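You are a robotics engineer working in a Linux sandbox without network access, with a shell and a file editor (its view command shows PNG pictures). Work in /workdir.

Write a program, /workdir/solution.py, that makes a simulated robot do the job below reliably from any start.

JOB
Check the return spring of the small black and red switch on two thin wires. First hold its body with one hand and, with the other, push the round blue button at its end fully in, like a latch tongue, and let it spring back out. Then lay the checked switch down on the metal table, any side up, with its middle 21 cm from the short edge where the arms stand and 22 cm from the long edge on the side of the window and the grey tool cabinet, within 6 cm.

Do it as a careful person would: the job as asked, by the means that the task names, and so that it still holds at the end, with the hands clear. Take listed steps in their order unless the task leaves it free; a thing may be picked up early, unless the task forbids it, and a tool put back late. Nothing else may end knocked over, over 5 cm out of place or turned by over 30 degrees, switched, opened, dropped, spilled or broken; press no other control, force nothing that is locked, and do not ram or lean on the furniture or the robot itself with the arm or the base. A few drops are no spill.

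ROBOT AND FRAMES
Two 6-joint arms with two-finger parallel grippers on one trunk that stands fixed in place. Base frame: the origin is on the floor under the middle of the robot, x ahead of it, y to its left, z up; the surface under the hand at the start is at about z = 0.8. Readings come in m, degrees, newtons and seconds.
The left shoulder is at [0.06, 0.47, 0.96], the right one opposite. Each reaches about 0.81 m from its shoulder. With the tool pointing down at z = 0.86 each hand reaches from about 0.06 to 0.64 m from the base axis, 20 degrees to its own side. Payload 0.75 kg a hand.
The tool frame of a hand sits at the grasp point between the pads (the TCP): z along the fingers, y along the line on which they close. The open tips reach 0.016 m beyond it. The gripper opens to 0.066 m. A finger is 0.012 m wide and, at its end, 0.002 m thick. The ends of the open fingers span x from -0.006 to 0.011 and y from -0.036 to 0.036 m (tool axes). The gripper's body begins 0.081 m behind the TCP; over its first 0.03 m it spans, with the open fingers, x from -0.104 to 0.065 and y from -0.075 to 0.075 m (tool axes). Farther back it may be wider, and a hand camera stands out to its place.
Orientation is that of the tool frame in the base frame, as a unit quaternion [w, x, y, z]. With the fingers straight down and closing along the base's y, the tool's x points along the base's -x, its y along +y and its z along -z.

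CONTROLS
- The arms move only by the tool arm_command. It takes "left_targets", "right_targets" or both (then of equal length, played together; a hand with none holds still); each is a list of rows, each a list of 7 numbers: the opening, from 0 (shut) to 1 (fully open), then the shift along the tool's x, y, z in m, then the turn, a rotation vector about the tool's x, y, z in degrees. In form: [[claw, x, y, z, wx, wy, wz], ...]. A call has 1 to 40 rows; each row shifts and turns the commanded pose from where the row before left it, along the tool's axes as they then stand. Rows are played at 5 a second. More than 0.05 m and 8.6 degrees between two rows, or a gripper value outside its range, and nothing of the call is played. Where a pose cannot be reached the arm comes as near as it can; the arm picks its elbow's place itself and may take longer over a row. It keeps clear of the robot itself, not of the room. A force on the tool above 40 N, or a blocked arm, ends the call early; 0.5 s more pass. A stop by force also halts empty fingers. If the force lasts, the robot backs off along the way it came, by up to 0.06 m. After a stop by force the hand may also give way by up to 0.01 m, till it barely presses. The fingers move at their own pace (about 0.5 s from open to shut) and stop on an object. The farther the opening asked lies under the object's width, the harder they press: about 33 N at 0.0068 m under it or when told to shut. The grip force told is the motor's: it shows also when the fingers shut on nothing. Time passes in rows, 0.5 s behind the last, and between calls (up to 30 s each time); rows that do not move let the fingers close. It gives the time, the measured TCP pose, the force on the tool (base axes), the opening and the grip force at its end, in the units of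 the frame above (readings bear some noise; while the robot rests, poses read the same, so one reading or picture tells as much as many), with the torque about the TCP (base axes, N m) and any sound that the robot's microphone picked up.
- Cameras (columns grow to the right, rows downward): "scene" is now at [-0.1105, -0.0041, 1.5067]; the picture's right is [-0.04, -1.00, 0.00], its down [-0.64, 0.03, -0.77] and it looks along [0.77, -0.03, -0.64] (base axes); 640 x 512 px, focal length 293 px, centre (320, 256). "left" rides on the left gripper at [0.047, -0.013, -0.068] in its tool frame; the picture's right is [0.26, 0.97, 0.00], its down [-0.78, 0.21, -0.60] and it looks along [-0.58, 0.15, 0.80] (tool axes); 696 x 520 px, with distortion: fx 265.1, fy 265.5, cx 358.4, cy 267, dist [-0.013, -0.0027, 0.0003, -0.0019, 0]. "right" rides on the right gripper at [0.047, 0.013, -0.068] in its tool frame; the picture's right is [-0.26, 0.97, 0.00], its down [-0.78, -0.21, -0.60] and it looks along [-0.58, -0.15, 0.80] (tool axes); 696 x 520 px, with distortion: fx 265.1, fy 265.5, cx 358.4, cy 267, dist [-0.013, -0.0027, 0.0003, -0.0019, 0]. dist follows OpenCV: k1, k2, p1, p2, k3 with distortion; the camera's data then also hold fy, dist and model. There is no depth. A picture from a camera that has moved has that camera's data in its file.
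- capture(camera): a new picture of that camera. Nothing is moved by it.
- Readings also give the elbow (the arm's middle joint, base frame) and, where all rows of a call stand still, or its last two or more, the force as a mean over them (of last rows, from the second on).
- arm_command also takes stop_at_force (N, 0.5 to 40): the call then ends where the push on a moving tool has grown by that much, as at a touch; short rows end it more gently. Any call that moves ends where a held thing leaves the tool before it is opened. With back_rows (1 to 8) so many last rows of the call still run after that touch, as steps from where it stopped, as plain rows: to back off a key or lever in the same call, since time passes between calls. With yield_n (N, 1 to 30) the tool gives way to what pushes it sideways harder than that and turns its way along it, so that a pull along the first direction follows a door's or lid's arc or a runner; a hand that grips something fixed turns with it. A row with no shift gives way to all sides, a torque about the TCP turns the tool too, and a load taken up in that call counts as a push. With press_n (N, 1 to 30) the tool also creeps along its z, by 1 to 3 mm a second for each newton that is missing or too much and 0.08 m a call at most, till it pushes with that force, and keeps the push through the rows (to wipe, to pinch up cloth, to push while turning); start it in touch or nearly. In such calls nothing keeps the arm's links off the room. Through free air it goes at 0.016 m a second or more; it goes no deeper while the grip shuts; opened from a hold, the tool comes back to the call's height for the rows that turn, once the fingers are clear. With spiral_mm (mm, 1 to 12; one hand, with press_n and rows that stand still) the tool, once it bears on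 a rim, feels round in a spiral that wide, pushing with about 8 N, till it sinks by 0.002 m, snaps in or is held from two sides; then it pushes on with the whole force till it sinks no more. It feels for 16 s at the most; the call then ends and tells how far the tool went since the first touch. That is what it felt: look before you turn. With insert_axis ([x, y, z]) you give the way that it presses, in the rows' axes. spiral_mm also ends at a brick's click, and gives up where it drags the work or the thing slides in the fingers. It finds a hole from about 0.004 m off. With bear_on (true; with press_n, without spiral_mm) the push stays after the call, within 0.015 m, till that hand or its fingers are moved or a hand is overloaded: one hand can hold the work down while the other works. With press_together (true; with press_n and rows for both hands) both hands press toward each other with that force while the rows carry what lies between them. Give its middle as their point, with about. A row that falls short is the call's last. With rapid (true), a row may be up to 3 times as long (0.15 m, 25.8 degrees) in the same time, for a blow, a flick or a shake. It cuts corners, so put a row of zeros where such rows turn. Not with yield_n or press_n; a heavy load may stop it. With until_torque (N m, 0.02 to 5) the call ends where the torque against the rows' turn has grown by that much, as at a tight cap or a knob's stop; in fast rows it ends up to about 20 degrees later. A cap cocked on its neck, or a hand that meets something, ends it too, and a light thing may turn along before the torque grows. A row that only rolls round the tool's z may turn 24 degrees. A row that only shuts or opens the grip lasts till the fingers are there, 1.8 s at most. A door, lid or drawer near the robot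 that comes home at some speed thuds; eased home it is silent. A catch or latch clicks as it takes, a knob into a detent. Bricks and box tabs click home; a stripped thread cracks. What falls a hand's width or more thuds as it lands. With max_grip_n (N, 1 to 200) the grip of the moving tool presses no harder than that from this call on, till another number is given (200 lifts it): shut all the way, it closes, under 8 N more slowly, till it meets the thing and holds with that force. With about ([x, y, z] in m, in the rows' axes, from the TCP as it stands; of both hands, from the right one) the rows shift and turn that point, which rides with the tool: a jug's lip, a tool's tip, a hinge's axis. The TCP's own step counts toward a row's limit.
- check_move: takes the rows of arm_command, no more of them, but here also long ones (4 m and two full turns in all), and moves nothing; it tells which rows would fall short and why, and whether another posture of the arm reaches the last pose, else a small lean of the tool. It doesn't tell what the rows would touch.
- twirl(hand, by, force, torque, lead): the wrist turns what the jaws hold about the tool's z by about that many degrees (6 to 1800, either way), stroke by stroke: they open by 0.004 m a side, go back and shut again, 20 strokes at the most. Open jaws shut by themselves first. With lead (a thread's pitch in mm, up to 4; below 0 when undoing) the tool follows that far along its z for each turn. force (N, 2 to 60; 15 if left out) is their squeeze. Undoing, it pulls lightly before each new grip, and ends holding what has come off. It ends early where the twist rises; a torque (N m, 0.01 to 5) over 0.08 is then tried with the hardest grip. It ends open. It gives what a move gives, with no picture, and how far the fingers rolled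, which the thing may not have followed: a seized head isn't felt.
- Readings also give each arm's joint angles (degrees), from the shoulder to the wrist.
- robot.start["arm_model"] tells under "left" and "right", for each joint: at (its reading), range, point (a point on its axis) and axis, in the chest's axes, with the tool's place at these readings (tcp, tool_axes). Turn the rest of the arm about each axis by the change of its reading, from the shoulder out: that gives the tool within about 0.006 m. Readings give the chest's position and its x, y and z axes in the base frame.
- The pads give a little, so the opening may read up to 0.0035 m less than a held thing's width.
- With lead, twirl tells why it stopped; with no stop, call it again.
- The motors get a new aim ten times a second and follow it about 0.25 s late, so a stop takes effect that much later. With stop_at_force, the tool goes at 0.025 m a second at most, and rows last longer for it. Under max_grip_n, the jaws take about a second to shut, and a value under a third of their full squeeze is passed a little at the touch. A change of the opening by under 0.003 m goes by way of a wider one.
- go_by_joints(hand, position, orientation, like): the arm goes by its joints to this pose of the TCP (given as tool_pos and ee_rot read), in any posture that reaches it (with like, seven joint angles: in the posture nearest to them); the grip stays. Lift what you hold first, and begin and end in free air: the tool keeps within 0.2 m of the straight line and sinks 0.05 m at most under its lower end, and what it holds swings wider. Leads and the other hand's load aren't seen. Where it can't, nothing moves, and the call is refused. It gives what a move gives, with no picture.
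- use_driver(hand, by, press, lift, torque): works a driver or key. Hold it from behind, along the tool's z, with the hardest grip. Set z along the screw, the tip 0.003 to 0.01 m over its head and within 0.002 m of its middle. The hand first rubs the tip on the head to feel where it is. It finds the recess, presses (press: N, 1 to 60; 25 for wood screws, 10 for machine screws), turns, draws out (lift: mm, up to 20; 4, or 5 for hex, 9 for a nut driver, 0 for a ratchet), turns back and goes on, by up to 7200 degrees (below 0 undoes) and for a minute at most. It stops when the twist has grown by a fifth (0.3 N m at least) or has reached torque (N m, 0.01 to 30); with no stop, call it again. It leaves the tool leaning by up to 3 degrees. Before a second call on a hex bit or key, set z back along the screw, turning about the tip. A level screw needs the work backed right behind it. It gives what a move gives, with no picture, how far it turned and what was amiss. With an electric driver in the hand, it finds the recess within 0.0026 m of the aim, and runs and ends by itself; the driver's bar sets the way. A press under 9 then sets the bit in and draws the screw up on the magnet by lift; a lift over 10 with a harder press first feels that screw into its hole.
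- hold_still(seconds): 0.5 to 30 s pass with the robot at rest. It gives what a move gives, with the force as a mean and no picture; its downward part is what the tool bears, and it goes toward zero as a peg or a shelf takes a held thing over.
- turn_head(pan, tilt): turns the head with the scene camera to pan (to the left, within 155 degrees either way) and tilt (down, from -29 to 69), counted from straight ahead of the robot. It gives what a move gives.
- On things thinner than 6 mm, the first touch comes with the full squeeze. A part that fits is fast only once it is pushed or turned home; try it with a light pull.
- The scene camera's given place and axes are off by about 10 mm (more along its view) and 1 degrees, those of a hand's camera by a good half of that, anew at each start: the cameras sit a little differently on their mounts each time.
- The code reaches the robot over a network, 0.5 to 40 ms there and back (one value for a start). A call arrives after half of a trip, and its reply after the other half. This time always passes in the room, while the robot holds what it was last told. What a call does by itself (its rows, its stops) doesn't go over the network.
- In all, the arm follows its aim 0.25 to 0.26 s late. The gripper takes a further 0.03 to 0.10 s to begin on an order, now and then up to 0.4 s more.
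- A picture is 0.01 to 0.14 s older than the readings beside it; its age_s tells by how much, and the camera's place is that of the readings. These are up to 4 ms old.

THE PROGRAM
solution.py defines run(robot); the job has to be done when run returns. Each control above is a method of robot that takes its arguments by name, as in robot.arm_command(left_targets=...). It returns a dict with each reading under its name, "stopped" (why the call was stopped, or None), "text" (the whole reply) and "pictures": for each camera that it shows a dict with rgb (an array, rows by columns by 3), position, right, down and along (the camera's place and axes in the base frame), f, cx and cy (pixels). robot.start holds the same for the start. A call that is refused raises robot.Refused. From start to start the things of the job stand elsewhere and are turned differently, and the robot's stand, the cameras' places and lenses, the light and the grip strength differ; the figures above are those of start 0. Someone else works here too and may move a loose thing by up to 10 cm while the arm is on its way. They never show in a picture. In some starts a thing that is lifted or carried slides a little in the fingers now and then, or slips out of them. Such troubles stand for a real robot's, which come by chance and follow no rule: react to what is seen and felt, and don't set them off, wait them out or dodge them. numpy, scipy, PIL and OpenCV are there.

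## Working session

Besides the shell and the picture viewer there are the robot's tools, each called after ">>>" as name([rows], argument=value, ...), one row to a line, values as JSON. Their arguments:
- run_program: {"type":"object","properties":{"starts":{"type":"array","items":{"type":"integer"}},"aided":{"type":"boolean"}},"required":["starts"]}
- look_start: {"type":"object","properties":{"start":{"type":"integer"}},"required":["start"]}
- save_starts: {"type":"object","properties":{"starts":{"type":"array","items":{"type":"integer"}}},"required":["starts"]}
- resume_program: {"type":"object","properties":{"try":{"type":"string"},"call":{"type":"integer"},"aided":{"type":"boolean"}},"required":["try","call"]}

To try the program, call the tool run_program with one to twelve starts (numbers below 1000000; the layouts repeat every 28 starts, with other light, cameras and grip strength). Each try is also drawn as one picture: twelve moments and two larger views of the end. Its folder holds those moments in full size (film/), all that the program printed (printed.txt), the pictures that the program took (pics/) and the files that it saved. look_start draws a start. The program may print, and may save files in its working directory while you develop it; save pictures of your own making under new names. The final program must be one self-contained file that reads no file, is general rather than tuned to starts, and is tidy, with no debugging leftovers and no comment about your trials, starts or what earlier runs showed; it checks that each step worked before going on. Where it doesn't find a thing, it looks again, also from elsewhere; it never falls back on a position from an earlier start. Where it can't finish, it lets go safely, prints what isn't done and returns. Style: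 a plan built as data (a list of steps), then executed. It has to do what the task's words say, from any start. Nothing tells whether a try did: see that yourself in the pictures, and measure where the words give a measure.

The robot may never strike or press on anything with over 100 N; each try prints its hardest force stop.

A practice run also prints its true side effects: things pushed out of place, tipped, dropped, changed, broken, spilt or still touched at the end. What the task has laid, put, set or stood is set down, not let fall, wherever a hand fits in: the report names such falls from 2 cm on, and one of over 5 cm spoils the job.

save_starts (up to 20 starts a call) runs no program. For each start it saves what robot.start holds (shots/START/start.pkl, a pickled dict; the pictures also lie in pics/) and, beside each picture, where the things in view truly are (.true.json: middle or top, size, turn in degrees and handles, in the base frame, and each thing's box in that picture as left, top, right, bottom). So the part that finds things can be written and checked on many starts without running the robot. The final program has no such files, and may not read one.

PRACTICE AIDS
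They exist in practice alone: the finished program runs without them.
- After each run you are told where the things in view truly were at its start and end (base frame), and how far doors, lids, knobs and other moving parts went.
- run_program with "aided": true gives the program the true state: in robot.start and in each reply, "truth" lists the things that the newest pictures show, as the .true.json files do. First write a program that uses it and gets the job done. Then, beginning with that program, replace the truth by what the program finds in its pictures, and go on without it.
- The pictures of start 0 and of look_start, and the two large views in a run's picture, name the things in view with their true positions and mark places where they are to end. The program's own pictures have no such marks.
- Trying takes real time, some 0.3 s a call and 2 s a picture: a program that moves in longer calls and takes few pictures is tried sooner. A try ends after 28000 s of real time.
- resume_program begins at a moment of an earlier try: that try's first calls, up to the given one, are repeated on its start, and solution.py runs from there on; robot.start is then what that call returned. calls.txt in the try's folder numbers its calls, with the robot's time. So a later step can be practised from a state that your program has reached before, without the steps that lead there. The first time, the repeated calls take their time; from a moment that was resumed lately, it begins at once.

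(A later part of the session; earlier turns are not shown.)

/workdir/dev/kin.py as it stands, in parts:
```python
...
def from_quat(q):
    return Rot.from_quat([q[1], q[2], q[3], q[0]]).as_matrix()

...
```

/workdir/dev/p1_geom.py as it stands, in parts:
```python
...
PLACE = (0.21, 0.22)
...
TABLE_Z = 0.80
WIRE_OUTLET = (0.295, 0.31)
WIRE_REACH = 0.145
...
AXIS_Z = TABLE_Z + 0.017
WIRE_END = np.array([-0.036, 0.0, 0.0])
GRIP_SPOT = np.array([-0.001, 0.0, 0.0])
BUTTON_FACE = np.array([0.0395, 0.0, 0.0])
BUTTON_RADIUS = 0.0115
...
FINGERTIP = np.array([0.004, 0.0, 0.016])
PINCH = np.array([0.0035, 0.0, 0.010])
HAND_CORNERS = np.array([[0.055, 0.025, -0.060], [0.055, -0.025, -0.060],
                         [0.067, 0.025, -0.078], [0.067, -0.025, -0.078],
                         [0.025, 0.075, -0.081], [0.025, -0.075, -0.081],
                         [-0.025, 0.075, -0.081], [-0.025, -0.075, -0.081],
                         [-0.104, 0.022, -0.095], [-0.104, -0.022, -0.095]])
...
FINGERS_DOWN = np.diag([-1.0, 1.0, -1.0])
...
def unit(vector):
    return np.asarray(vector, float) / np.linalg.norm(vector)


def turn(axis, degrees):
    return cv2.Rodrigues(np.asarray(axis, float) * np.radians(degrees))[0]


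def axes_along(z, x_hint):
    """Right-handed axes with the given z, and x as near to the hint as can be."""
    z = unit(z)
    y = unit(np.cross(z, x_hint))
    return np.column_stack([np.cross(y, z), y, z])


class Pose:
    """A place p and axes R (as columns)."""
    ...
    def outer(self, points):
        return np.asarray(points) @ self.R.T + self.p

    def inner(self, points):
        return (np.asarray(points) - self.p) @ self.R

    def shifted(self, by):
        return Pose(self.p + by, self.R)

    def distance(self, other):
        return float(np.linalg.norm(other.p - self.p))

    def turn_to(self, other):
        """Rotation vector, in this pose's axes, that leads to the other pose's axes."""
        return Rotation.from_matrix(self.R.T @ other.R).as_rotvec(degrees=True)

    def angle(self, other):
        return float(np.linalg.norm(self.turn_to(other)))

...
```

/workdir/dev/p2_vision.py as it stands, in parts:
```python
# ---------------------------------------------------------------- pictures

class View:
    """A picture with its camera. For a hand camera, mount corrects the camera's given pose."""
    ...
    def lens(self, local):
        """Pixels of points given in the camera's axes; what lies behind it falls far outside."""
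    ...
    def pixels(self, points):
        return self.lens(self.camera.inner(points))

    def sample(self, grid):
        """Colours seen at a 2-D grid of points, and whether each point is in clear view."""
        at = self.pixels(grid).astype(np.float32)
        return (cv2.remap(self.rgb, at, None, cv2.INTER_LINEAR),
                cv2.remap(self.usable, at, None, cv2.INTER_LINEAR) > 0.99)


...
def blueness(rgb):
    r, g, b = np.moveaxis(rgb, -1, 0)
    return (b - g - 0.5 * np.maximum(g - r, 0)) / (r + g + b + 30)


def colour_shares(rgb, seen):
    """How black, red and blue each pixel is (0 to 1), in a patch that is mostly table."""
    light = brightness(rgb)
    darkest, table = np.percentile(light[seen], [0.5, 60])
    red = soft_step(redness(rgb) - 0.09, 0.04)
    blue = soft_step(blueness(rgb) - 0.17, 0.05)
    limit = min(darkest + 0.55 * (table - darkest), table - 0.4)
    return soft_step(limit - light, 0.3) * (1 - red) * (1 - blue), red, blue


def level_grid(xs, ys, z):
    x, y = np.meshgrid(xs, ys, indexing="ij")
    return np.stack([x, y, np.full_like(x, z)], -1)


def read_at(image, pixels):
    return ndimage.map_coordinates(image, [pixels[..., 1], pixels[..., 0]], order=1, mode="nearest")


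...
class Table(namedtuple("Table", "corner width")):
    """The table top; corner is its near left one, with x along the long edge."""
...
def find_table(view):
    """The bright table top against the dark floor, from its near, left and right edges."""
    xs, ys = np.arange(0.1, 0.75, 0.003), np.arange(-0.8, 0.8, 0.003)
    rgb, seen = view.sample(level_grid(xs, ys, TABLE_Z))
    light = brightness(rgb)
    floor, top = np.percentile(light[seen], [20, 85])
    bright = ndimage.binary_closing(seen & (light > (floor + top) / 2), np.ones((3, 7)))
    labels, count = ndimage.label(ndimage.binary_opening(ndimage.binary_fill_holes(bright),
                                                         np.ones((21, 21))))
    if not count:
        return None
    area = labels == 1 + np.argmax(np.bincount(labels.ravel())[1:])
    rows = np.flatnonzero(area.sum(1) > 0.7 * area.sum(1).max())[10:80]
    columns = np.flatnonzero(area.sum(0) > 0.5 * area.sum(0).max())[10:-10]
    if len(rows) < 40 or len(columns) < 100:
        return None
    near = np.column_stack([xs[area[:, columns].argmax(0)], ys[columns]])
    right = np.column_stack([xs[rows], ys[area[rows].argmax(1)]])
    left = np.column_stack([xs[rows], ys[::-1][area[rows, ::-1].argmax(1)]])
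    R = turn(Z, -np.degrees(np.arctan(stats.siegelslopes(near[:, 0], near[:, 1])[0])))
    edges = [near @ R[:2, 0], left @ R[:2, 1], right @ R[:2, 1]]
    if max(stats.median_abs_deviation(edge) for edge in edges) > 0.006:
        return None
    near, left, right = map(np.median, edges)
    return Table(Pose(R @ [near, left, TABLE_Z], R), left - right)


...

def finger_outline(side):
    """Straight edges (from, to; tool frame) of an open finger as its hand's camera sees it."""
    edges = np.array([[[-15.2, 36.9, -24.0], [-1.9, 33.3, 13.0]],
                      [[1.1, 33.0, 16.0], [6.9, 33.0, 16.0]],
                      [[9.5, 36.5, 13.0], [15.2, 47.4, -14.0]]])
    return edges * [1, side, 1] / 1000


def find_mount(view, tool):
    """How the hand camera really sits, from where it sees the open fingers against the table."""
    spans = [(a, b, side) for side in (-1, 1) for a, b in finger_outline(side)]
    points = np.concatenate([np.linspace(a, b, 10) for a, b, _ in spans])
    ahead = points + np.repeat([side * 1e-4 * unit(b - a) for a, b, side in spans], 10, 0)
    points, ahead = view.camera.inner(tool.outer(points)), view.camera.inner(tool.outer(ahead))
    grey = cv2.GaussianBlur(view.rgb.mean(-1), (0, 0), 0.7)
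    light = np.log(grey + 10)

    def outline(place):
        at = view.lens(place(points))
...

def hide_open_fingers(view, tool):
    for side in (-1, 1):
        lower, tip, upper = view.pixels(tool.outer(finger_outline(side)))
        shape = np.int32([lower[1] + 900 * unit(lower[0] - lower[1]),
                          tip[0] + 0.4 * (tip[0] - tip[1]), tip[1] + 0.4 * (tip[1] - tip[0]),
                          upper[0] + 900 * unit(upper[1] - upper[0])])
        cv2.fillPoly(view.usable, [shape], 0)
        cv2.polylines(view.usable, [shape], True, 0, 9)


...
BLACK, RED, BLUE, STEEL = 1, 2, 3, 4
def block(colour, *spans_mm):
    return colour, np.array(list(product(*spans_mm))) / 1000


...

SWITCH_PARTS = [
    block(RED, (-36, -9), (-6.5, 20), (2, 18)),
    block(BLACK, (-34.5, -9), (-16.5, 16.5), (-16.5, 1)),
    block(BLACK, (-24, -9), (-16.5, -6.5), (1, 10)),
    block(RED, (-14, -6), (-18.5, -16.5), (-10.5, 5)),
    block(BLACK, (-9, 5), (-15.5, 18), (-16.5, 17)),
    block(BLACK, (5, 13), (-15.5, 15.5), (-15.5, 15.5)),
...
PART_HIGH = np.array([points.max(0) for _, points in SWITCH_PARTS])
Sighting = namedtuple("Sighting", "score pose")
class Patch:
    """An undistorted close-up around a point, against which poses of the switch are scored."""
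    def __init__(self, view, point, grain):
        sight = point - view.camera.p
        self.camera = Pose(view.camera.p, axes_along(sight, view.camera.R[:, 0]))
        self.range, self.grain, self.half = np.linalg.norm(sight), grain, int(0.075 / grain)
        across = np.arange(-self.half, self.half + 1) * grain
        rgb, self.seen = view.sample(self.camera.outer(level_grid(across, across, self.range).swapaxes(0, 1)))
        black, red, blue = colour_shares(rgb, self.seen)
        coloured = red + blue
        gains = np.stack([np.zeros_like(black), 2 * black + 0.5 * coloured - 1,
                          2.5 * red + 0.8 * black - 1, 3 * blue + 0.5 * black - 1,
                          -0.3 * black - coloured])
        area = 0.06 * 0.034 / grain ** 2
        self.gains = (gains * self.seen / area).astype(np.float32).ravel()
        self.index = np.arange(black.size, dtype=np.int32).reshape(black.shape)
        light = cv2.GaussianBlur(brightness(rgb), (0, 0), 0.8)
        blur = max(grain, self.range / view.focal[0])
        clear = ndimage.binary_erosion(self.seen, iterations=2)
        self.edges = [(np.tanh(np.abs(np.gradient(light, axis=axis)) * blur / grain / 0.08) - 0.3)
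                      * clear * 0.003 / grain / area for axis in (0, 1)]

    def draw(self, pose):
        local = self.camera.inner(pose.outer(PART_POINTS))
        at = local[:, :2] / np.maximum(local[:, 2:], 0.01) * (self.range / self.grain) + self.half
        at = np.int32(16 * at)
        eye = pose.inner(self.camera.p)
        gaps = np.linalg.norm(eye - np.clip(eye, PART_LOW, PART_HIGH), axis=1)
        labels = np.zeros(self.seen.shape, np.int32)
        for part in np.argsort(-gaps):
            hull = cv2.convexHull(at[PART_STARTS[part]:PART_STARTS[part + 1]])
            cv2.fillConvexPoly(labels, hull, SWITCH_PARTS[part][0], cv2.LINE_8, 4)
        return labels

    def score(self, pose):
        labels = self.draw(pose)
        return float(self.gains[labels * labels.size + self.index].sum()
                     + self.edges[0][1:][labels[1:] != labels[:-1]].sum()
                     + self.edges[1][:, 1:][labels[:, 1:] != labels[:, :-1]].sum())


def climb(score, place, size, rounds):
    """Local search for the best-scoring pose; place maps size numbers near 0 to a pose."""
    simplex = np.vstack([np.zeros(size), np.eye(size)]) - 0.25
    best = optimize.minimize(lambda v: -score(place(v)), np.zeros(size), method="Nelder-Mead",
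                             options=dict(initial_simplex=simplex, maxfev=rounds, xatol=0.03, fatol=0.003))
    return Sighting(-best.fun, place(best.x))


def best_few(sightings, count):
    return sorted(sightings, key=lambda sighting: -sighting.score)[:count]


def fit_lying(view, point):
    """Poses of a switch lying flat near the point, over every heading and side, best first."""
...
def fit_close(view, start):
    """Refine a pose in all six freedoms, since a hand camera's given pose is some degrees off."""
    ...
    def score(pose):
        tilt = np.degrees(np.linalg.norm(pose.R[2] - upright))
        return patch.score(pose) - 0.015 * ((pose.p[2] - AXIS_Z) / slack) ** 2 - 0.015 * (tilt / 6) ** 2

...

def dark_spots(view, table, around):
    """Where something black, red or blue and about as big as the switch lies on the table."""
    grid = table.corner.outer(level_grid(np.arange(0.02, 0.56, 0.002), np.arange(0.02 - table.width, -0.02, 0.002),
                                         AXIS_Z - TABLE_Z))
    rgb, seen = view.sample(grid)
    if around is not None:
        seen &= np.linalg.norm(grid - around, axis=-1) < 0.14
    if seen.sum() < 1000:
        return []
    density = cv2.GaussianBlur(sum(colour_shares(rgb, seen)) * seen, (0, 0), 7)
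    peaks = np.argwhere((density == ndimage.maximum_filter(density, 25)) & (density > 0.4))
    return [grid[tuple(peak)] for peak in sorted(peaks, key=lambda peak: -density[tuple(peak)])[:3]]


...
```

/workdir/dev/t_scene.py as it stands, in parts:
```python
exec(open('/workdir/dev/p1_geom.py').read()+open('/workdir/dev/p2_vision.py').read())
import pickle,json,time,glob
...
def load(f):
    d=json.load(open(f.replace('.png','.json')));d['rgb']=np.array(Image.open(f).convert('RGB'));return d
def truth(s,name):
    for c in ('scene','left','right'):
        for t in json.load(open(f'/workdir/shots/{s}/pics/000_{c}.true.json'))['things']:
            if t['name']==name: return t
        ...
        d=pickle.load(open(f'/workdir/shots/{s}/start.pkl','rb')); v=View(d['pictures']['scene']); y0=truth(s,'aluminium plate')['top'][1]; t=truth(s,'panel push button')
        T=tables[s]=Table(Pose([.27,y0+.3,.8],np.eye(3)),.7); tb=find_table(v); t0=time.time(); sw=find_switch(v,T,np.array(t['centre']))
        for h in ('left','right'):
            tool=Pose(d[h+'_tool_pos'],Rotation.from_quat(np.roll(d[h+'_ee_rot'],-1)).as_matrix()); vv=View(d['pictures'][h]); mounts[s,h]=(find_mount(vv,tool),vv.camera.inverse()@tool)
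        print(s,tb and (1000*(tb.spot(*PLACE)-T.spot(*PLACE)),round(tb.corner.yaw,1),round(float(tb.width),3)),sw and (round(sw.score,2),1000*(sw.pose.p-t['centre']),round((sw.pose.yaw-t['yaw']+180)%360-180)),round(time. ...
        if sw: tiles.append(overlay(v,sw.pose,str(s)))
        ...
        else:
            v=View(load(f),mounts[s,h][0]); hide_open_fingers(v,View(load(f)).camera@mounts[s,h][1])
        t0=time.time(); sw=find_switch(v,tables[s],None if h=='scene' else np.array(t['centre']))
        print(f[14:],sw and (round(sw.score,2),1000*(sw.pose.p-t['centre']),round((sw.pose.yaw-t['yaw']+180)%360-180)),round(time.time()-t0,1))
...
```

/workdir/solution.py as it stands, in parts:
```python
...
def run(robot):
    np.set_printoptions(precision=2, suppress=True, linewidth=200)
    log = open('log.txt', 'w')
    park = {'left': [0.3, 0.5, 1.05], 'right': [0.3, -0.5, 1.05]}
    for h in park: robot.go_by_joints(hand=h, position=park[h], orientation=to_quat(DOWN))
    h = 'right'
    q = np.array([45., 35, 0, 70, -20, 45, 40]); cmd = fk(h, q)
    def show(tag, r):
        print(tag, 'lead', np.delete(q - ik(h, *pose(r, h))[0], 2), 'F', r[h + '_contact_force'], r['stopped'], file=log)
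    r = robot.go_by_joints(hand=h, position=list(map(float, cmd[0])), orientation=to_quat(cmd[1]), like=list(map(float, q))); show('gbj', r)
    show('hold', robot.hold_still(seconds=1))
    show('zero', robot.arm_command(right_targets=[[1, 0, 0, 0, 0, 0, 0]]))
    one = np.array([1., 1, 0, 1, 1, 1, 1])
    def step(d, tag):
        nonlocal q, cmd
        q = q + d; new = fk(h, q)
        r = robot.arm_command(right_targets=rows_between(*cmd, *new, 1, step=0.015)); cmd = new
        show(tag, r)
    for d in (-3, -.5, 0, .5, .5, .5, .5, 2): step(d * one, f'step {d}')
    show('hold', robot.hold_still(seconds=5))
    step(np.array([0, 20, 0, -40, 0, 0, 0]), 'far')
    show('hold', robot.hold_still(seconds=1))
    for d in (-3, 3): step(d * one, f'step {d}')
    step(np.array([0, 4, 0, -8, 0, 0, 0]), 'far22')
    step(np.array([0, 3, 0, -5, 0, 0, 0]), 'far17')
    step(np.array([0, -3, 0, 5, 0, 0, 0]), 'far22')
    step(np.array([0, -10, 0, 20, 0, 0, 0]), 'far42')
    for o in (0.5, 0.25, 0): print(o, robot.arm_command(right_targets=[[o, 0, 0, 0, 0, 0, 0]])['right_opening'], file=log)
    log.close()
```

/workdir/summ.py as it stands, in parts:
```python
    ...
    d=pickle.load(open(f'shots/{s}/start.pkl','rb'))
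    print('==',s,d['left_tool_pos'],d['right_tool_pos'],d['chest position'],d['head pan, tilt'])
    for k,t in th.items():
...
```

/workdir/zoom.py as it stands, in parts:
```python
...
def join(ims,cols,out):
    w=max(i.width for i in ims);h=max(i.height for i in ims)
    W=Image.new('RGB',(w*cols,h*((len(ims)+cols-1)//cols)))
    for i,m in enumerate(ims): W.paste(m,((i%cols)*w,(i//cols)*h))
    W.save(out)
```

View /workdir/v/a.png

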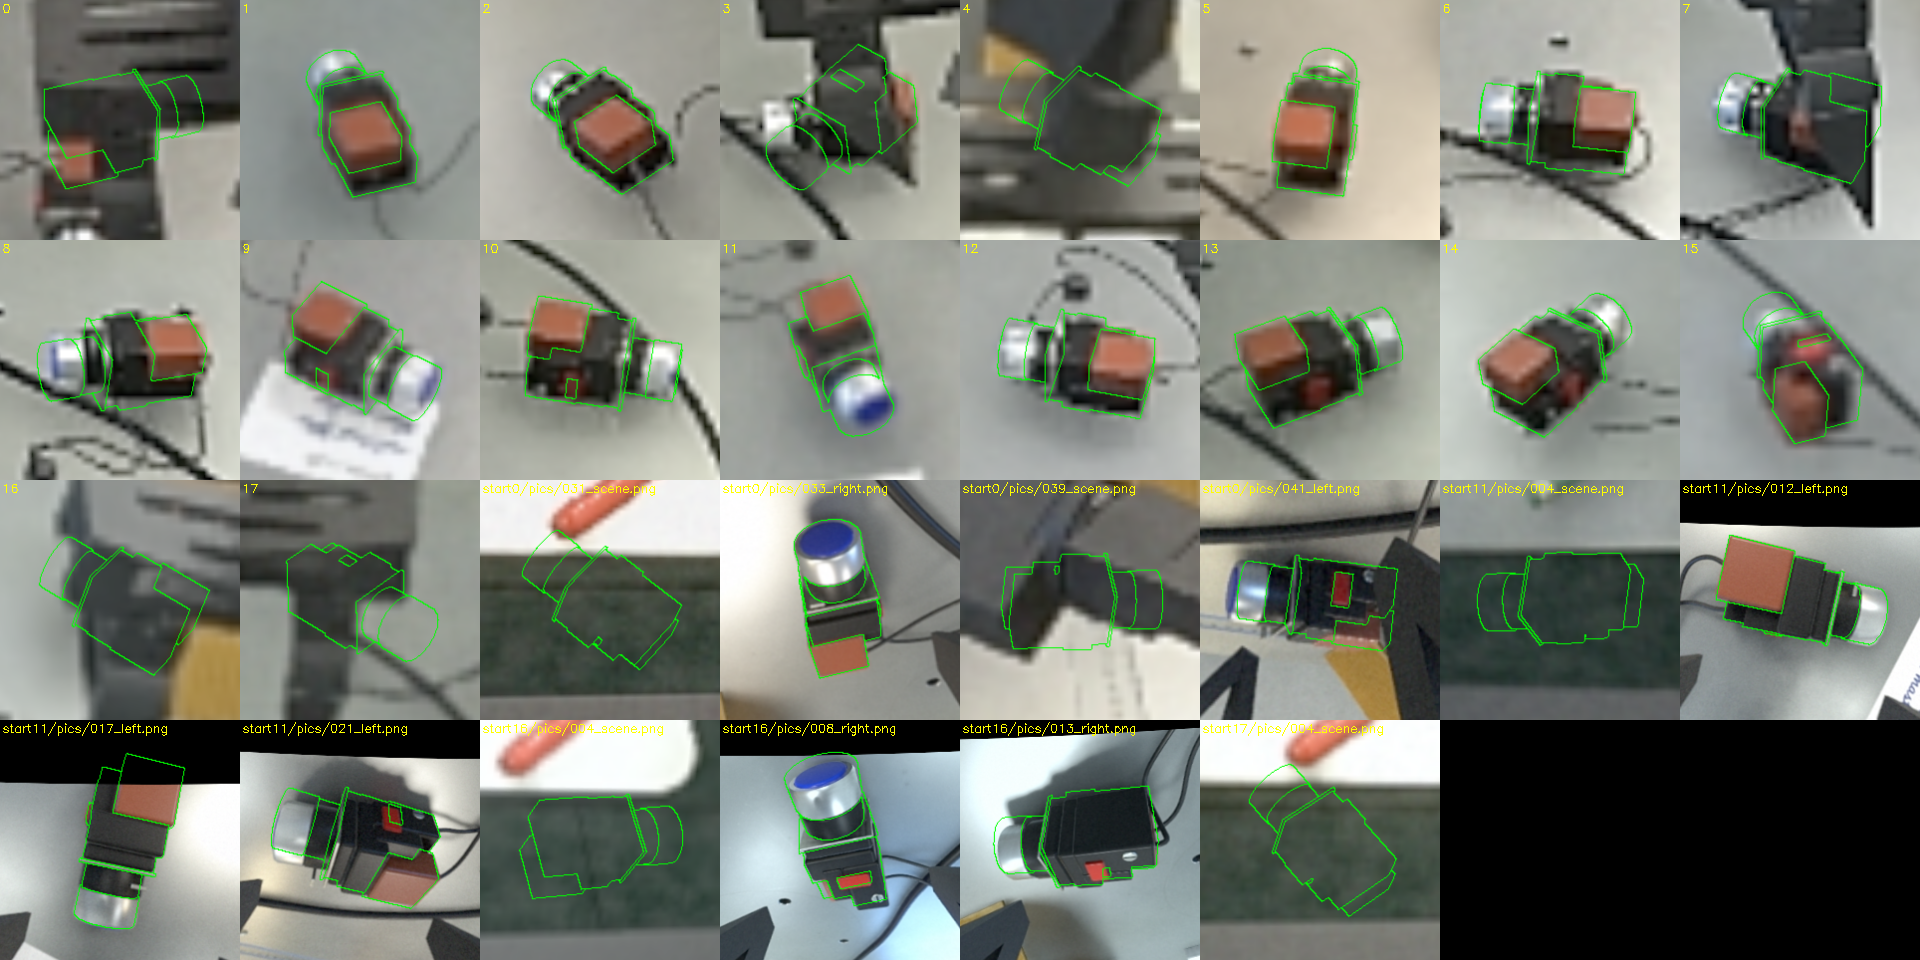

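```bash
cd /workdir; python3 - <<'E'
s=open('dev/p2_vision.py').read()
s=s.replace('''    block(RED, (-14, -6), (-18.5, -16.5), (-10.5, 5)),
''','').replace('''SWITCH_PARTS = [
''','''SIDE_TAB = 0
SWITCH_PARTS = [
    block(RED, (-14, -6), (-18.5, -16.5), (-10.5, 5)),
''')
s=s.replace('''        labels = np.zeros(self.seen.shape''','''        gaps[SIDE_TAB] = 0 if eye[1] < PART_HIGH[SIDE_TAB, 1] else np.inf
        labels = np.zeros(self.seen.shape''')
s=s.replace("        area = 0.06 * 0.034 / grain ** 2\n","        self.area = 0.06 * 0.034 / grain ** 2\n").replace("self.seen / area)","self.seen / self.area)").replace("grain / area for","grain / self.area for")
s=s.replace('''

def climb(''','''
    def sighting(self, pose):
        """The pose with a score that compares between patches: per area, and with table all round."""
        gap = ndimage.distance_transform_edt(self.draw(pose) == 0) * self.grain
        ring = (gap > 0.005) & (gap < 0.015) & self.seen
        clutter = self.black[ring].mean() if ring.any() else 1
        return Sighting(self.score(pose) * self.area / max((gap == 0).sum(), 0.4 * self.area) - clutter, pose)


def climb(''').replace("        coloured = red + blue\n","        self.black, coloured = black, red + blue\n")
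s=s[:s.index('def dark_spots')]+'''def dark_spots(view, around, radius):
    """Where something black, red or blue and about as big as the switch lies on the table."""
    across = np.arange(-radius, radius, 0.002)
    grid = level_grid(around[0] + across, around[1] + across, AXIS_Z)
    rgb, seen = view.sample(grid)
    seen &= np.hypot(*np.meshgrid(across, across)) < radius
    if seen.sum() < 1000:
        return []
    marked = sum(colour_shares(rgb, seen)) * seen
    density = cv2.GaussianBlur(marked, (0, 0), 7) - cv2.GaussianBlur(marked, (0, 0), 20)
    peaks = np.argwhere((density == ndimage.maximum_filter(density, 21)) & (density > 0.2) & seen)
    return [grid[tuple(peak)] for peak in sorted(peaks, key=lambda peak: -density[tuple(peak)])[:3]]


def find_switch(view, around, radius):
    """The best sighting of the switch lying on the table near a point, or None."""
    sightings = []
    for spot in dark_spots(view, around, radius):
        poses = []
        for _, pose in fit_lying(view, spot):
            if all(pose.angle(other) > 25 for other in poses):
                poses.append(pose)
        pose = poses[0]
        if pose.distance(view.camera) < 0.4:
            pose = best_few([fit_close(view, start) for start in poses[:4]], 1)[0].pose
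        sightings.append(Patch(view, pose.p, 0.001).sighting(pose))
    sightings = [sighting for sighting in sightings if sighting.score > 0.3]
    return best_few(sightings, 1)[0] if sightings else None


# ---------------------------------------------------------------- seeing the blue button

def button_rim(view, expected):
    """Pixels on the visible rim of the blue disc nearest to an expected point, or None."""
    rgb = cv2.GaussianBlur(view.rgb, (0, 0), 0.8)
    blue = blueness(rgb)
    radius = BUTTON_RADIUS * view.focal[0] / np.linalg.norm(expected - view.camera.p)
    marked = ndimage.binary_opening((blue > 0.17) & (view.usable > 0), iterations=2)
    _, labels, sizes, middles = cv2.connectedComponentsWithStats(np.uint8(ndimage.binary_fill_holes(marked)))
    share = sizes[:, cv2.CC_STAT_AREA] / (np.pi * radius ** 2)
    off = np.where((share > 0.2) & (share < 2.5), np.linalg.norm(middles - view.pixels(expected), axis=1), np.inf)
    if off.min() > 4 * radius:
        return None
    disc = labels == off.argmin()
    angles = np.radians(np.arange(0, 360, 4))
    rays = np.column_stack([np.cos(angles), np.sin(angles)])
    lines = middles[off.argmin()] + np.arange(0, 2.5 * radius, 0.1)[:, None, None] * rays
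    near = ndimage.binary_dilation(disc, iterations=4)
    inside = read_at(blue * near, lines) > 0.5 * np.median(blue[disc])
    rim = lines[len(lines) - 1 - inside[::-1].argmax(0), np.arange(len(rays))]
    rim = rim[read_at(cv2.erode(view.usable, np.ones((5, 5))), rim) > 0.99]
    return rim if len(rim) > 30 else None


def find_button(view, expected, spread):
    """The button's face (z points into the switch) fitted to its rim; spread is how unsure its direction is."""
    rim = button_rim(view, expected.p)
    if rim is None:
        return None
    rays = view.rays(rim)

    def face(v):
        return Pose(expected.p + v[:3] / 1000, expected.R @ turn([v[3], v[4], 0], 1))

    def on_face(pose):
        eye, ways = pose.inner(view.camera.p), rays @ pose.R
        return eye - ways * eye[2] / ways[:, 2:]

    def misfit(v):
        return (np.linalg.norm(on_face(face(v)), axis=1) - BUTTON_RADIUS) / 0.0003

    first = np.r_[1000 * expected.R @ on_face(expected).mean(0), 0, 0]
    fit = optimize.least_squares(lambda v: np.r_[misfit(v), np.tile(v[3:] / spread, 4)], first,
                                 loss="soft_l1", diff_step=None).x
    return face(fit) if np.mean(np.abs(misfit(fit)) < 2) > 0.75 else None


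'''
s=s.replace('''    def sample(self''','''    def rays(self, pixels):
        flat = (pixels - self.centre) / self.focal
        for _ in range(4):
            flat += (pixels - self.lens(np.insert(flat, 2, 1, axis=1))) / self.focal
        return np.insert(flat, 2, 1, axis=1) @ self.camera.R.T

    def sample(self''')
s=s.replace('''def finger_outline(side):
    """Straight edges (from, to; tool frame) of an open finger as its hand's camera sees it."""
    edges = np.array([[[-15.2, 36.9, -24.0], [-1.9, 33.3, 13.0]],
                      [[1.1, 33.0, 16.0], [6.9, 33.0, 16.0]],
                      [[9.5, 36.5, 13.0], [15.2, 47.4, -14.0]]])
    return edges * [1, side, 1] / 1000''','''def finger_outline(side, opening):
    """Straight edges (from, to; tool frame) of a finger as its hand's camera sees it."""
    edges = np.array([[[-15.2, 3.9, -24.0], [-1.9, 0.3, 13.0]],
                      [[1.1, 0.0, 16.0], [6.9, 0.0, 16.0]],
                      [[9.5, 3.5, 13.0], [15.2, 14.4, -14.0]]]) / 1000
    return (edges + Y * opening / 2) * [1, side, 1]''').replace("def find_mount(view, tool)","def find_mount(view, tool, opening)").replace("finger_outline(side)]","finger_outline(side, opening)]").replace("def hide_open_fingers(view, tool)","def hide_fingers(view, tool, opening)").replace("finger_outline(side)))","finger_outline(side, opening)))")
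s=s.replace("    darkest, table = np.percentile(light[seen], [0.5, 60])","    darkest, table = np.percentile(light[seen] if seen.any() else light, [0.5, 60])")
open('dev/p2_vision.py','w').write(s)
s=open('dev/t_scene.py').read()
s=s.replace("find_switch(v,T,np.array(t['centre']))","find_switch(v,tb.spot(*WIRE_OUTLET),.24)").replace("hide_open_fingers(v,View(load(f)).camera@mounts[s,h][1])","hide_fingers(v,View(load(f)).camera@mounts[s,h][1],.066)").replace("find_switch(v,tables[s],None if h=='scene' else np.array(t['centre']))","find_switch(v,tb.spot(*WIRE_OUTLET),.24) if h=='scene' else find_switch(v,np.array(t['centre']),.14)").replace("round(sw.score,2)","round(float(sw.score),2)")
open('dev/t_scene.py','w').write(s)
E
cat > dev/p3_arm.py <<'E'
# ---------------------------------------------------------------- the arms

class Trouble(Exception):
    """A step did not work out; the job can be taken up again."""


class Arm:
    """One arm. Its joints are soft and have friction, so each is aimed a lead ahead of its goal."""

    SAG = np.array([0.0, -1.7, -0.5, 0.0, 0.0, 0.0])
    FRICTION = np.array([0.1, 1.2, 0.4, 0.15, 0.3, 0.1])
    LEAD_RANGE = np.array([0.3, 1.2, 1.2, 0.6, 0.8, 0.5])
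    FULL_OPENING = 0.066

    def __init__(self, rig, name):
        self.rig, self.name = rig, name
        model = rig.reading["arm_model"][name]
        shoulder, elbow, wrist = np.array(model["point"])[[1, 3, 5]]
        self.shoulder = shoulder + rig.reading["chest position"]
        self.upper, self.fore, self.hand = np.linalg.norm([elbow - shoulder, wrist - elbow, model["tcp"] - wrist], axis=1)
        self.crank = np.degrees(np.arccos(unit(elbow - shoulder)[2])) * np.sign(
            np.cross(Z, elbow - shoulder) @ model["axis"][1]) - model["at"][1]
        self.limits = np.delete(model["range"], 2, axis=0)
        self.leads = {way: self.SAG + way * self.FRICTION for way in (-1, 1)}
        self.aim = self.joints(self.pose) + self.SAG
        self.claw = 1.0
        self.mount = None

    @property
    def pose(self):
        reading = self.rig.reading
        return Pose(reading[self.name + "_tool_pos"],
                    Rotation.from_quat(np.roll(reading[self.name + "_ee_rot"], -1)).as_matrix())

    @property
    def opening(self):
        return self.rig.reading[self.name + "_opening"]

    def wrist(self, pose):
        return pose.outer(-self.hand * Z) - self.shoulder

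    def joints(self, pose):
        """Joint angles for a tool pose, with the elbow up and the wrist bent forward."""
        wrist = self.wrist(pose)
        span = min(np.linalg.norm(wrist), self.upper + self.fore - 1e-5)
        difference = self.upper ** 2 - self.fore ** 2
        at_shoulder = np.degrees(np.arccos((span ** 2 + difference) / (2 * self.upper * span)))
        at_wrist = np.degrees(np.arccos((span ** 2 - difference) / (2 * self.fore * span)))
        heading = np.degrees(np.arctan2(wrist[1], wrist[0]))
        slope = np.degrees(np.arctan2(np.hypot(*wrist[:2]), wrist[2]))
        R = (turn(Z, heading) @ turn(Y, slope + at_wrist)).T @ pose.R
        roll, bend, spin = np.degrees([np.arctan2(R[1, 2], R[0, 2]), np.arccos(np.clip(R[2, 2], -1, 1)),
                                       np.arctan2(R[2, 1], -R[2, 0])])
        return np.array([heading, slope - at_shoulder - self.crank, at_shoulder + at_wrist + self.crank,
                         roll, bend, spin])

    def tool(self, joints):
        heading, shoulder, elbow, roll, bend, spin = joints
        upper = turn(Z, heading) @ turn(Y, shoulder + self.crank)
        fore = turn(Z, heading) @ turn(Y, shoulder + elbow)
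        R = fore @ turn(Z, roll) @ turn(Y, bend) @ turn(Z, spin)
        return Pose(self.shoulder + self.upper * upper[:, 2] + self.fore * fore[:, 2] + self.hand * R[:, 2], R)

    def strain(self, pose):
        """0 for an easy pose, more near the arm's limits or the table, infinite beyond them."""
        spare_reach = self.upper + self.fore - np.linalg.norm(self.wrist(pose)) - 0.003
        spare_height = pose.outer(HAND_CORNERS)[:, 2].min() - TABLE_Z - 0.014
        if min(spare_reach, spare_height) < 0:
            return np.inf
        joints = self.joints(pose)
        spare = np.minimum(joints - self.limits[:, 0], self.limits[:, 1] - joints) - [3, 1, 3, 3, 3, 4]
        shares = np.r_[spare_reach / 0.03, spare_height / 0.02, spare / [10, 5, 5, 10, 10, 20], (joints[4] - 15) / 15]
        return np.inf if shares.min() < 0 else float(np.sum(np.maximum(1 - shares, 0) ** 2))

    def play(self, aims, rests=0, **options):
        """Send joint aims as rows of tool steps, one row each unless the step is too long for one."""
        rows, last = [], self.tool(self.aim)
        for pose in map(self.tool, aims):
            count = int(max(last.distance(pose) / 0.048, last.angle(pose) / 8.4)) + 1
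            twist = last.turn_to(pose) / count
            for done in range(count):
                shift = (pose.p - last.p) @ last.R @ turn(twist, done) / count
                rows.append([self.claw, *map(float, shift), *map(float, twist)])
            last = pose
        rows += [[self.claw, 0, 0, 0, 0, 0, 0]] * rests
        for first in range(0, len(rows), 40):
            reply = self.rig.call("arm_command", **{self.name + "_targets": rows[first:first + 40]}, **options)
            if reply["stopped"]:
                self.aim = self.joints(self.pose) + self.SAG
                return reply["stopped"]
        self.aim = aims[-1] if len(aims) else self.aim
        return None

    def path(self, goals, speed):
        """Joint angles, five a second, along straight lines of the tool point through the goals."""
        path, start = [], self.pose
        for goal in goals:
            first, last = self.joints(start), self.joints(goal)
            count = int(max(start.distance(goal) / (0.2 * speed), np.abs(last - first).max() / 7)) + 1
            for share in np.arange(1, count + 1) / count:
                R = self.tool(first + share * (last - first)).R
                path.append(self.joints(Pose(start.p + share * (goal.p - start.p), R)))
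            start = goal
        return path

    def move(self, *goals, speed=0.12, free=True):
        """Go through the goals. Through free air, the leads that the joints needed are learnt."""
        for _ in range(3):
            at, aim, ways, aims = self.joints(self.pose), self.aim, np.zeros(6), []
            for joints in self.path(goals, speed):
                moving = np.abs(joints - at) > 0.06
                ways = np.where(moving, np.sign(joints - at), ways)
                aim = np.where(moving, joints + np.where(ways > 0, self.leads[1], self.leads[-1]), aim)
                at = np.where(moving, joints, at)
                aims.append(aim)
            stopped = self.play(aims, rests=1)
            if not stopped:
                break
            goals, speed = goals[-1:], speed / 2
        else:
            raise Trouble(f"the {self.name} arm was stopped: {stopped}")
        for way, leads in self.leads.items():
            usual = self.SAG + way * self.FRICTION
            needed = np.clip(self.aim - self.joints(self.pose), usual - self.LEAD_RANGE, usual + self.LEAD_RANGE)
            leads += 0.8 * (needed - leads) * (ways == way) * free

    def settle(self, goal, tolerance):
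        """Correct the tool's place until it reads within the tolerance of the goal."""
        for _ in range(4):
            if self.pose.distance(goal) <= tolerance:
                break
            self.move(goal, speed=0.05)

    def swing(self, goal):
        """Go by the joints through free air. This also tells exactly where the arm is aimed."""
        quaternion = np.roll(Rotation.from_matrix(goal.R).as_quat(), 1)
        mirror = -1 if self.name == "left" else 1
        like = np.insert(self.joints(goal) * [mirror, 1, 1, mirror, 1, mirror], 2, 0)
        try:
            reply = self.rig.call("go_by_joints", hand=self.name, position=goal.p.tolist(),
                                  orientation=quaternion.tolist(), like=like.tolist())
            self.aim = self.joints(self.pose) + self.SAG if reply["stopped"] else self.joints(goal)
        except self.rig.robot.Refused:
            pass
        if self.pose.distance(goal) > 0.05:
            self.move(goal)

    def set_opening(self, opening, rests=1):
        self.claw = float(np.clip(opening / self.FULL_OPENING, 0, 1))
        self.play([], rests=rests)

    def look(self):
        view = View(self.rig.picture(self.name), self.mount)
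        hide_fingers(view, self.pose, self.opening)
        return view


class Rig:
    """The robot with its newest readings."""

    def __init__(self, robot):
        self.robot, self.reading = robot, dict(robot.start)
        self.arms = [Arm(self, "left"), Arm(self, "right")]

    def call(self, control, **arguments):
        reply = getattr(self.robot, control)(**arguments)
        self.reading.update(reply)
        return reply

    def picture(self, camera):
        return self.call("capture", camera=camera)["pictures"][camera]

    def other(self, arm):
        return self.arms[1 - self.arms.index(arm)]


E
cat > dev/p4_plan.py <<'E'
# ---------------------------------------------------------------- choosing grasps and poses

# A grasp: the arm, the tool's pose in the frame of the switch lying level, and its cost.
Grasp = namedtuple("Grasp", "cost arm grip flip")
# What to do with a grasp: where to hold the switch for the check (None: just move it), and where to lay it.
Errand = namedtuple("Errand", "grasp check rest")

CARRY_HEIGHT = 0.035
HOVER = 0.055
STAND_OFF = 0.05


def lying(point, yaw):
    return Pose([point[0], point[1], AXIS_Z], turn(Z, yaw))


def backed(tool, distance):
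    return tool.shifted(-distance * tool.R[:, 2])


def grip_pose(flip, lean, roll, skew):
    """The tool on the switch's body. It leans toward the wires' end; with flip its camera is on the button's side."""
    R = turn(Z, skew) @ turn(X, roll) @ turn(Y, -lean) @ turn(Z, 180 * flip) @ FINGERS_DOWN
    grip = Pose(GRIP_SPOT - R @ PINCH, R)
    tips = grip.outer(FINGERTIP + list(product((-0.005, 0.005), (-0.035, 0.035), (0,))))
    return grip.shifted(Z * max(0, TABLE_Z + 0.005 - AXIS_Z - tips[:, 2].min()))


def grip_choices(leans, rolls, skews):
    return [((lean / 60) ** 2 + (roll / 15) ** 2 + (skew / 20) ** 2, grip_pose(flip, lean, roll, skew), flip)
            for flip, lean, roll, skew in product((0, 1), leans, rolls, skews)]


FIRM_GRIPS = grip_choices(range(-10, 41, 5), range(-10, 11, 5), [0])
ANY_GRIPS = grip_choices(range(-52, 53, 4), range(-20, 21, 5), range(-30, 31, 10))


def grasps(arms, switch, choices):
    """The grasps of a lying switch that the arms can make, cheapest first."""
    found = []
    for arm, (cost, grip, flip) in product(arms, choices):
        tool = switch @ grip
        cost += arm.strain(tool)
        if cost < np.inf:
            cost += 0.5 * (arm.strain(backed(tool, HOVER)) + arm.strain(tool.shifted(0.01 * Z)))
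        if cost < np.inf:
            found.append(Grasp(cost, arm, grip, flip))
    return sorted(found, key=lambda grasp: grasp.cost)


def cheapest(poses, cost):
    costs = [cost(pose) for pose in poses]
    return (min(costs), poses[int(np.argmin(costs))]) if min(costs) < np.inf else (np.inf, None)


def button_face(switch):
    """The button's face, with z pointing into the switch and x downward."""
    return Pose(switch.outer(BUTTON_FACE), axes_along(-switch.R[:, 0], -Z))


def pushing_tool(face, gap):
    """The tool with its shut fingertips a gap before the middle of the button."""
    return Pose(face.outer(-FINGERTIP - gap * Z), face.R)


def wire_strain(table, switch):
    length = np.linalg.norm(switch.outer(WIRE_END) - table.spot(*WIRE_OUTLET))
    return np.inf if length > WIRE_REACH else (length / WIRE_REACH) ** 6


def check_pose(table, grasp, pusher):
    """Where to hold the switch, low over the table, with its button raised toward the other hand."""
    toward = np.sign(pusher.shoulder[1])
    poses = [Pose(table.spot(along, across) + CARRY_HEIGHT * Z, turn(Z, toward * yaw) @ turn(Y, -pitch))
             for along, across, yaw, pitch in product((0.19, 0.22), (0.23, 0.27, 0.31, 0.35), (90, 110, 130), (22, 32, 42))]
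    return cheapest(poses, lambda switch: wire_strain(table, switch) + 2 * grasp.arm.strain(switch @ grasp.grip)
                    + 3 * pusher.strain(pushing_tool(button_face(switch), -0.025))
                    + pusher.strain(pushing_tool(button_face(switch), STAND_OFF))
                    + 10 * max(0, 0.05 - grasp.grip.R[0, 2]) ** 2 + (switch.R[2, 0] - 0.53) ** 2)


def check_errand(rig, table, switch):
    """A firm grasp from which the switch can be checked and then laid at its place, or None."""
    place = table.spot(*PLACE)
    arms = [arm for arm in rig.arms if np.linalg.norm(place - arm.shoulder) < arm.upper + arm.fore + 0.1]
    errands = []
    for grasp in grasps(arms, switch, FIRM_GRIPS)[:12]:
        check_cost, check = check_pose(table, grasp, rig.other(grasp.arm))
        if check is not None:
            rest_cost, rest = cheapest([lying(place, check.yaw + yaw) for yaw in range(-90, 91, 15)],
                                       lambda pose: wire_strain(table, pose) + grasp.arm.strain(pose @ grasp.grip)
                                       + (pose.angle(check) / 120) ** 2)
            if rest is not None:
                errands.append((grasp.cost + check_cost + rest_cost, Errand(grasp, check, rest)))
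    return min(errands, key=lambda errand: errand[0])[1] if errands else None


def fetch_errand(rig, table, switch):
    """Any grasp that brings the switch to where the hand nearest its place can take it firmly, or None."""
    holder = min(rig.arms, key=lambda arm: np.linalg.norm(table.spot(*PLACE) - arm.shoulder))
    heading = -np.sign(holder.shoulder[1]) * 75
    square = [grip_pose(0, lean, 0, 0) for lean in (0, 10, 20)]
    rests = [lying(table.spot(along, across), heading + yaw)
             for along, across, yaw in product((0.18, 0.21), (0.30, 0.34), range(-180, 180, 15))]
    for grasp in grasps(rig.arms, switch, ANY_GRIPS)[:60]:
        _, rest = cheapest(rests, lambda pose: wire_strain(table, pose) + grasp.arm.strain(pose @ grasp.grip)
                           + 2 * min(holder.strain(pose @ grip) for grip in square)
                           + (pose.angle(lying(pose.p, heading)) / 120) ** 2 + (pose.angle(switch) / 180) ** 2)
        if rest is not None:
            return Errand(grasp, None, rest)
    return None


E
cat > dev/t_plan.py <<'E'
exec(''.join(open(f'/workdir/dev/{n}.py').read() for n in ('p1_geom','p2_vision','p3_arm','p4_plan')))
import pickle,json,time,types,sys
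sys.path.insert(0,'/workdir/dev'); from t_scene import truth
np.set_printoptions(precision=2,suppress=True,linewidth=200)
def desc(e,sw):
    if e is None: return 'NONE'
    g=e.grasp; a=Rotation.from_matrix(g.grip.R@FINGERS_DOWN@turn(Z,180*g.flip)).as_euler('ZXY',degrees=True)
    o=f"{g.arm.name} flip{g.flip} lean {-a[2]:.0f} roll {a[1]:.0f} skew {a[0]:.0f} cost {g.cost:.1f} d {np.linalg.norm(g.arm.wrist(sw@g.grip)):.3f} j7 "+'>'.join(f'{g.arm.joints(p@g.grip)[5]:.0f}' for p in (sw,e.check,e.rest) if p)
    if e.check: o+=f" check {e.check.p[:2]} yaw {e.check.yaw:.0f} pitch {np.degrees(np.arcsin(e.check.R[2,0])):.0f}"
    return o+f" rest {e.rest.p[:2]} {e.rest.yaw:.0f}"
if __name__=='__main__':
  for s in range(18):
    d=pickle.load(open(f'/workdir/shots/{s}/start.pkl','rb')); y0=truth(s,'aluminium plate')['top'][1]; t=truth(s,'panel push button')
    rig=Rig(types.SimpleNamespace(start=d)); T=Table(Pose([.27,y0+.3,.8],np.eye(3)),.7); sw=lying(t['centre'],t['yaw']); t0=time.time()
    e=check_errand(rig,T,sw); print(s,y0,sw.p[:2],t['yaw'],end=' ')
    if e is None:
        e=fetch_errand(rig,T,sw); print('FETCH',desc(e,sw),end='\n      ')
        if e: sw=e.rest; e=check_errand(rig,T,sw)
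    print(desc(e,sw),round(time.time()-t0,1))
  print([(a.crank,a.upper,a.fore,a.hand) for a in rig.arms])
E
python3 dev/t_plan.py; python3 dev/t_scene.py | sed 's/array//g; s/(\(\[[^]]*\]), [-0-9.]*, 0.[67][0-9]*\))//' | cut -c1-90
```

```text
0 0.1 [ 0.58 -0.05] 180.0 FETCH right flip0 lean -36 roll 0 skew -0 cost 0.4 d 0.573 j7 -117>137 rest [0.48 0.06] -105
      left flip1 lean 20 roll 0 skew -0 cost 0.1 d 0.556 j7 -105>-85>-38 check [0.49 0.05] yaw -110 pitch 22 rest [0.48 0.18] -170 0.6
1 -0.1 [0.58 0.03] 24.0 right flip0 lean 40 roll 5 skew -0 cost 1.1 d 0.590 j7 33>-112>-84 check [ 0.49 -0.07] yaw 90 pitch 22 rest [ 0.48 -0.02] 105 0.2
2 0.05 [0.58 0.17] 45.0 left flip1 lean 10 roll -5 skew -0 cost 0.2 d 0.576 j7 99>-104>-65 check [0.49 0.  ] yaw -90 pitch 32 rest [0.48 0.13] -150 0.3
3 0.15 [0.57 0.02] 94.0 FETCH left flip1 lean -40 roll -5 skew -0 cost 0.6 d 0.578 j7 73>-105 rest [0.48 0.11] -135
      left flip0 lean 5 roll 0 skew -0 cost 0.0 d 0.559 j7 97>85>124 check [0.49 0.1 ] yaw -90 pitch 32 rest [0.48 0.23] -150 0.6
4 0.1 [ 0.59 -0.05] -174.0 FETCH right flip0 lean -36 roll 0 skew -0 cost 0.4 d 0.575 j7 -126>137 rest [0.48 0.06] -105
      left flip1 lean 20 roll 0 skew -0 cost 0.1 d 0.556 j7 -105>-85>-38 check [0.49 0.05] yaw -110 pitch 22 rest [0.48 0.18] -170 0.6
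5 0.0 [ 0.62 -0.13] -13.0 FETCH right flip1 lean 32 roll 0 skew -0 cost 0.3 d 0.578 j7 -116>-99 rest [0.48 0.  ] -15
      left flip1 lean 20 roll 0 skew -0 cost 0.1 d 0.571 j7 137>-113>-77 check [ 0.49 -0.05] yaw -90 pitch 22 rest [0.48 0.08] -135 0.6
6 -0.1 [ 0.61 -0.19] 72.0 right flip1 lean 20 roll 0 skew -0 cost 0.1 d 0.573 j7 124>90>125 check [ 0.49 -0.07] yaw 90 pitch 22 rest [ 0.48 -0.02] 90 0.3
7 -0.1 [ 0.66 -0.21] 51.0 right flip1 lean 25 roll 0 skew -0 cost 0.2 d 0.573 j7 141>82>106 check [ 0.49 -0.07] yaw 90 pitch 22 rest [ 0.48 -0.02] 105 0.3
8 -0.1 [ 0.64 -0.17] 91.0 right flip0 lean 35 roll -10 skew -0 cost 0.9 d 0.579 j7 -89>-127>-93 check [ 0.49 -0.07] yaw 90 pitch 22 rest [ 0.48 -0.02] 105 0.3
9 0.1 [0.41 0.07] -112.0 left flip0 lean 5 roll 0 skew -0 cost 0.0 d 0.527 j7 67>77>119 check [0.49 0.05] yaw -90 pitch 32 rest [0.48 0.18] -150 0.3
10 0.05 [ 0.53 -0.03] -98.0 left flip0 lean 40 roll 10 skew 0 cost 1.1 d 0.584 j7 80>117>130 check [0.49 0.  ] yaw -110 pitch 22 rest [0.48 0.13] -140 0.2
11 0.1 [0.47 0.06] -159.0 left flip0 lean -0 roll 5 skew -0 cost 0.1 d 0.566 j7 115>69>117 check [0.49 0.05] yaw -90 pitch 32 rest [0.48 0.18] -150 0.3
12 0.1 [0.5  0.07] 84.0 left flip0 lean -0 roll -5 skew -0 cost 0.2 d 0.577 j7 -128>70>114 check [0.49 0.05] yaw -90 pitch 32 rest [0.48 0.18] -150 0.3
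13 0.05 [ 0.58 -0.1 ] -79.0 FETCH right flip0 lean -28 roll 5 skew -10 cost 0.6 d 0.578 j7 106>115 rest [0.48 0.01] -75
      left flip1 lean 20 roll 0 skew -0 cost 0.1 d 0.559 j7 -144>-87>-55 check [0.49 0.04] yaw -110 pitch 22 rest [0.48 0.13] -155 0.6
14 0.1 [0.58 0.23] -31.0 left flip0 lean 5 roll 0 skew -0 cost 0.0 d 0.562 j7 7>77>119 check [0.49 0.05] yaw -90 pitch 32 rest [0.48 0.18] -150 0.3
15 0.0 [0.67 0.07] 27.0 FETCH left flip0 lean 44 roll -15 skew -20 cost 3.2 d 0.591 j7 -71>68 rest [0.48 0.  ] -60
      left flip0 lean 15 roll 5 skew -0 cost 0.2 d 0.579 j7 11>76>116 check [ 0.49 -0.05] yaw -90 pitch 32 rest [0.48 0.08] -150 0.4
16 0.0 [ 0.61 -0.15] -104.0 FETCH right flip0 lean -28 roll 0 skew -0 cost 0.2 d 0.573 j7 116>107 rest [0.48 0.  ] -75
      left flip1 lean 15 roll 5 skew -0 cost 0.2 d 0.573 j7 -150>-102>-63 check [ 0.49 -0.05] yaw -90 pitch 32 rest [0.48 0.08] -150 0.6
17 0.15 [ 0.64 -0.01] -67.0 FETCH left flip0 lean 52 roll 10 skew 10 cost 3.4 d 0.589 j7 41>135 rest [0.48 0.11] -90
      left flip0 lean 5 roll 0 skew -0 cost 0.0 d 0.547 j7 52>85>124 check [0.49 0.1 ] yaw -90 pitch 32 rest [0.48 0.23] -150 0.5
[(np.float64(11.221855732746315), np.float64(0.30580459447169855), np.float64(0.3000728411569431), np.float64(0.19981203667447062)), (np.float64(11.22487736842584), np.float64(0.30588587741182166), np.float64(0.30002423235465503), np.float64(0.19971534743228925))]Traceback (most recent call last):
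  File "/workdir/dev/t_scene.py", line 24, in <module>
    tool=Pose(d[h+'_tool_pos'],Rotation.from_quat(np.roll(d[h+'_ee_rot'],-1)).as_matrix()); vv=View(d['pictures'][h]); mounts[s,h]=(find_mount(vv,tool),vv.camera.inverse()@tool)
                                                                                                                                    ~~~~~~~~~~^^^^^^^^^
TypeError: find_mount() missing 1 required positional argument: 'opening'
```

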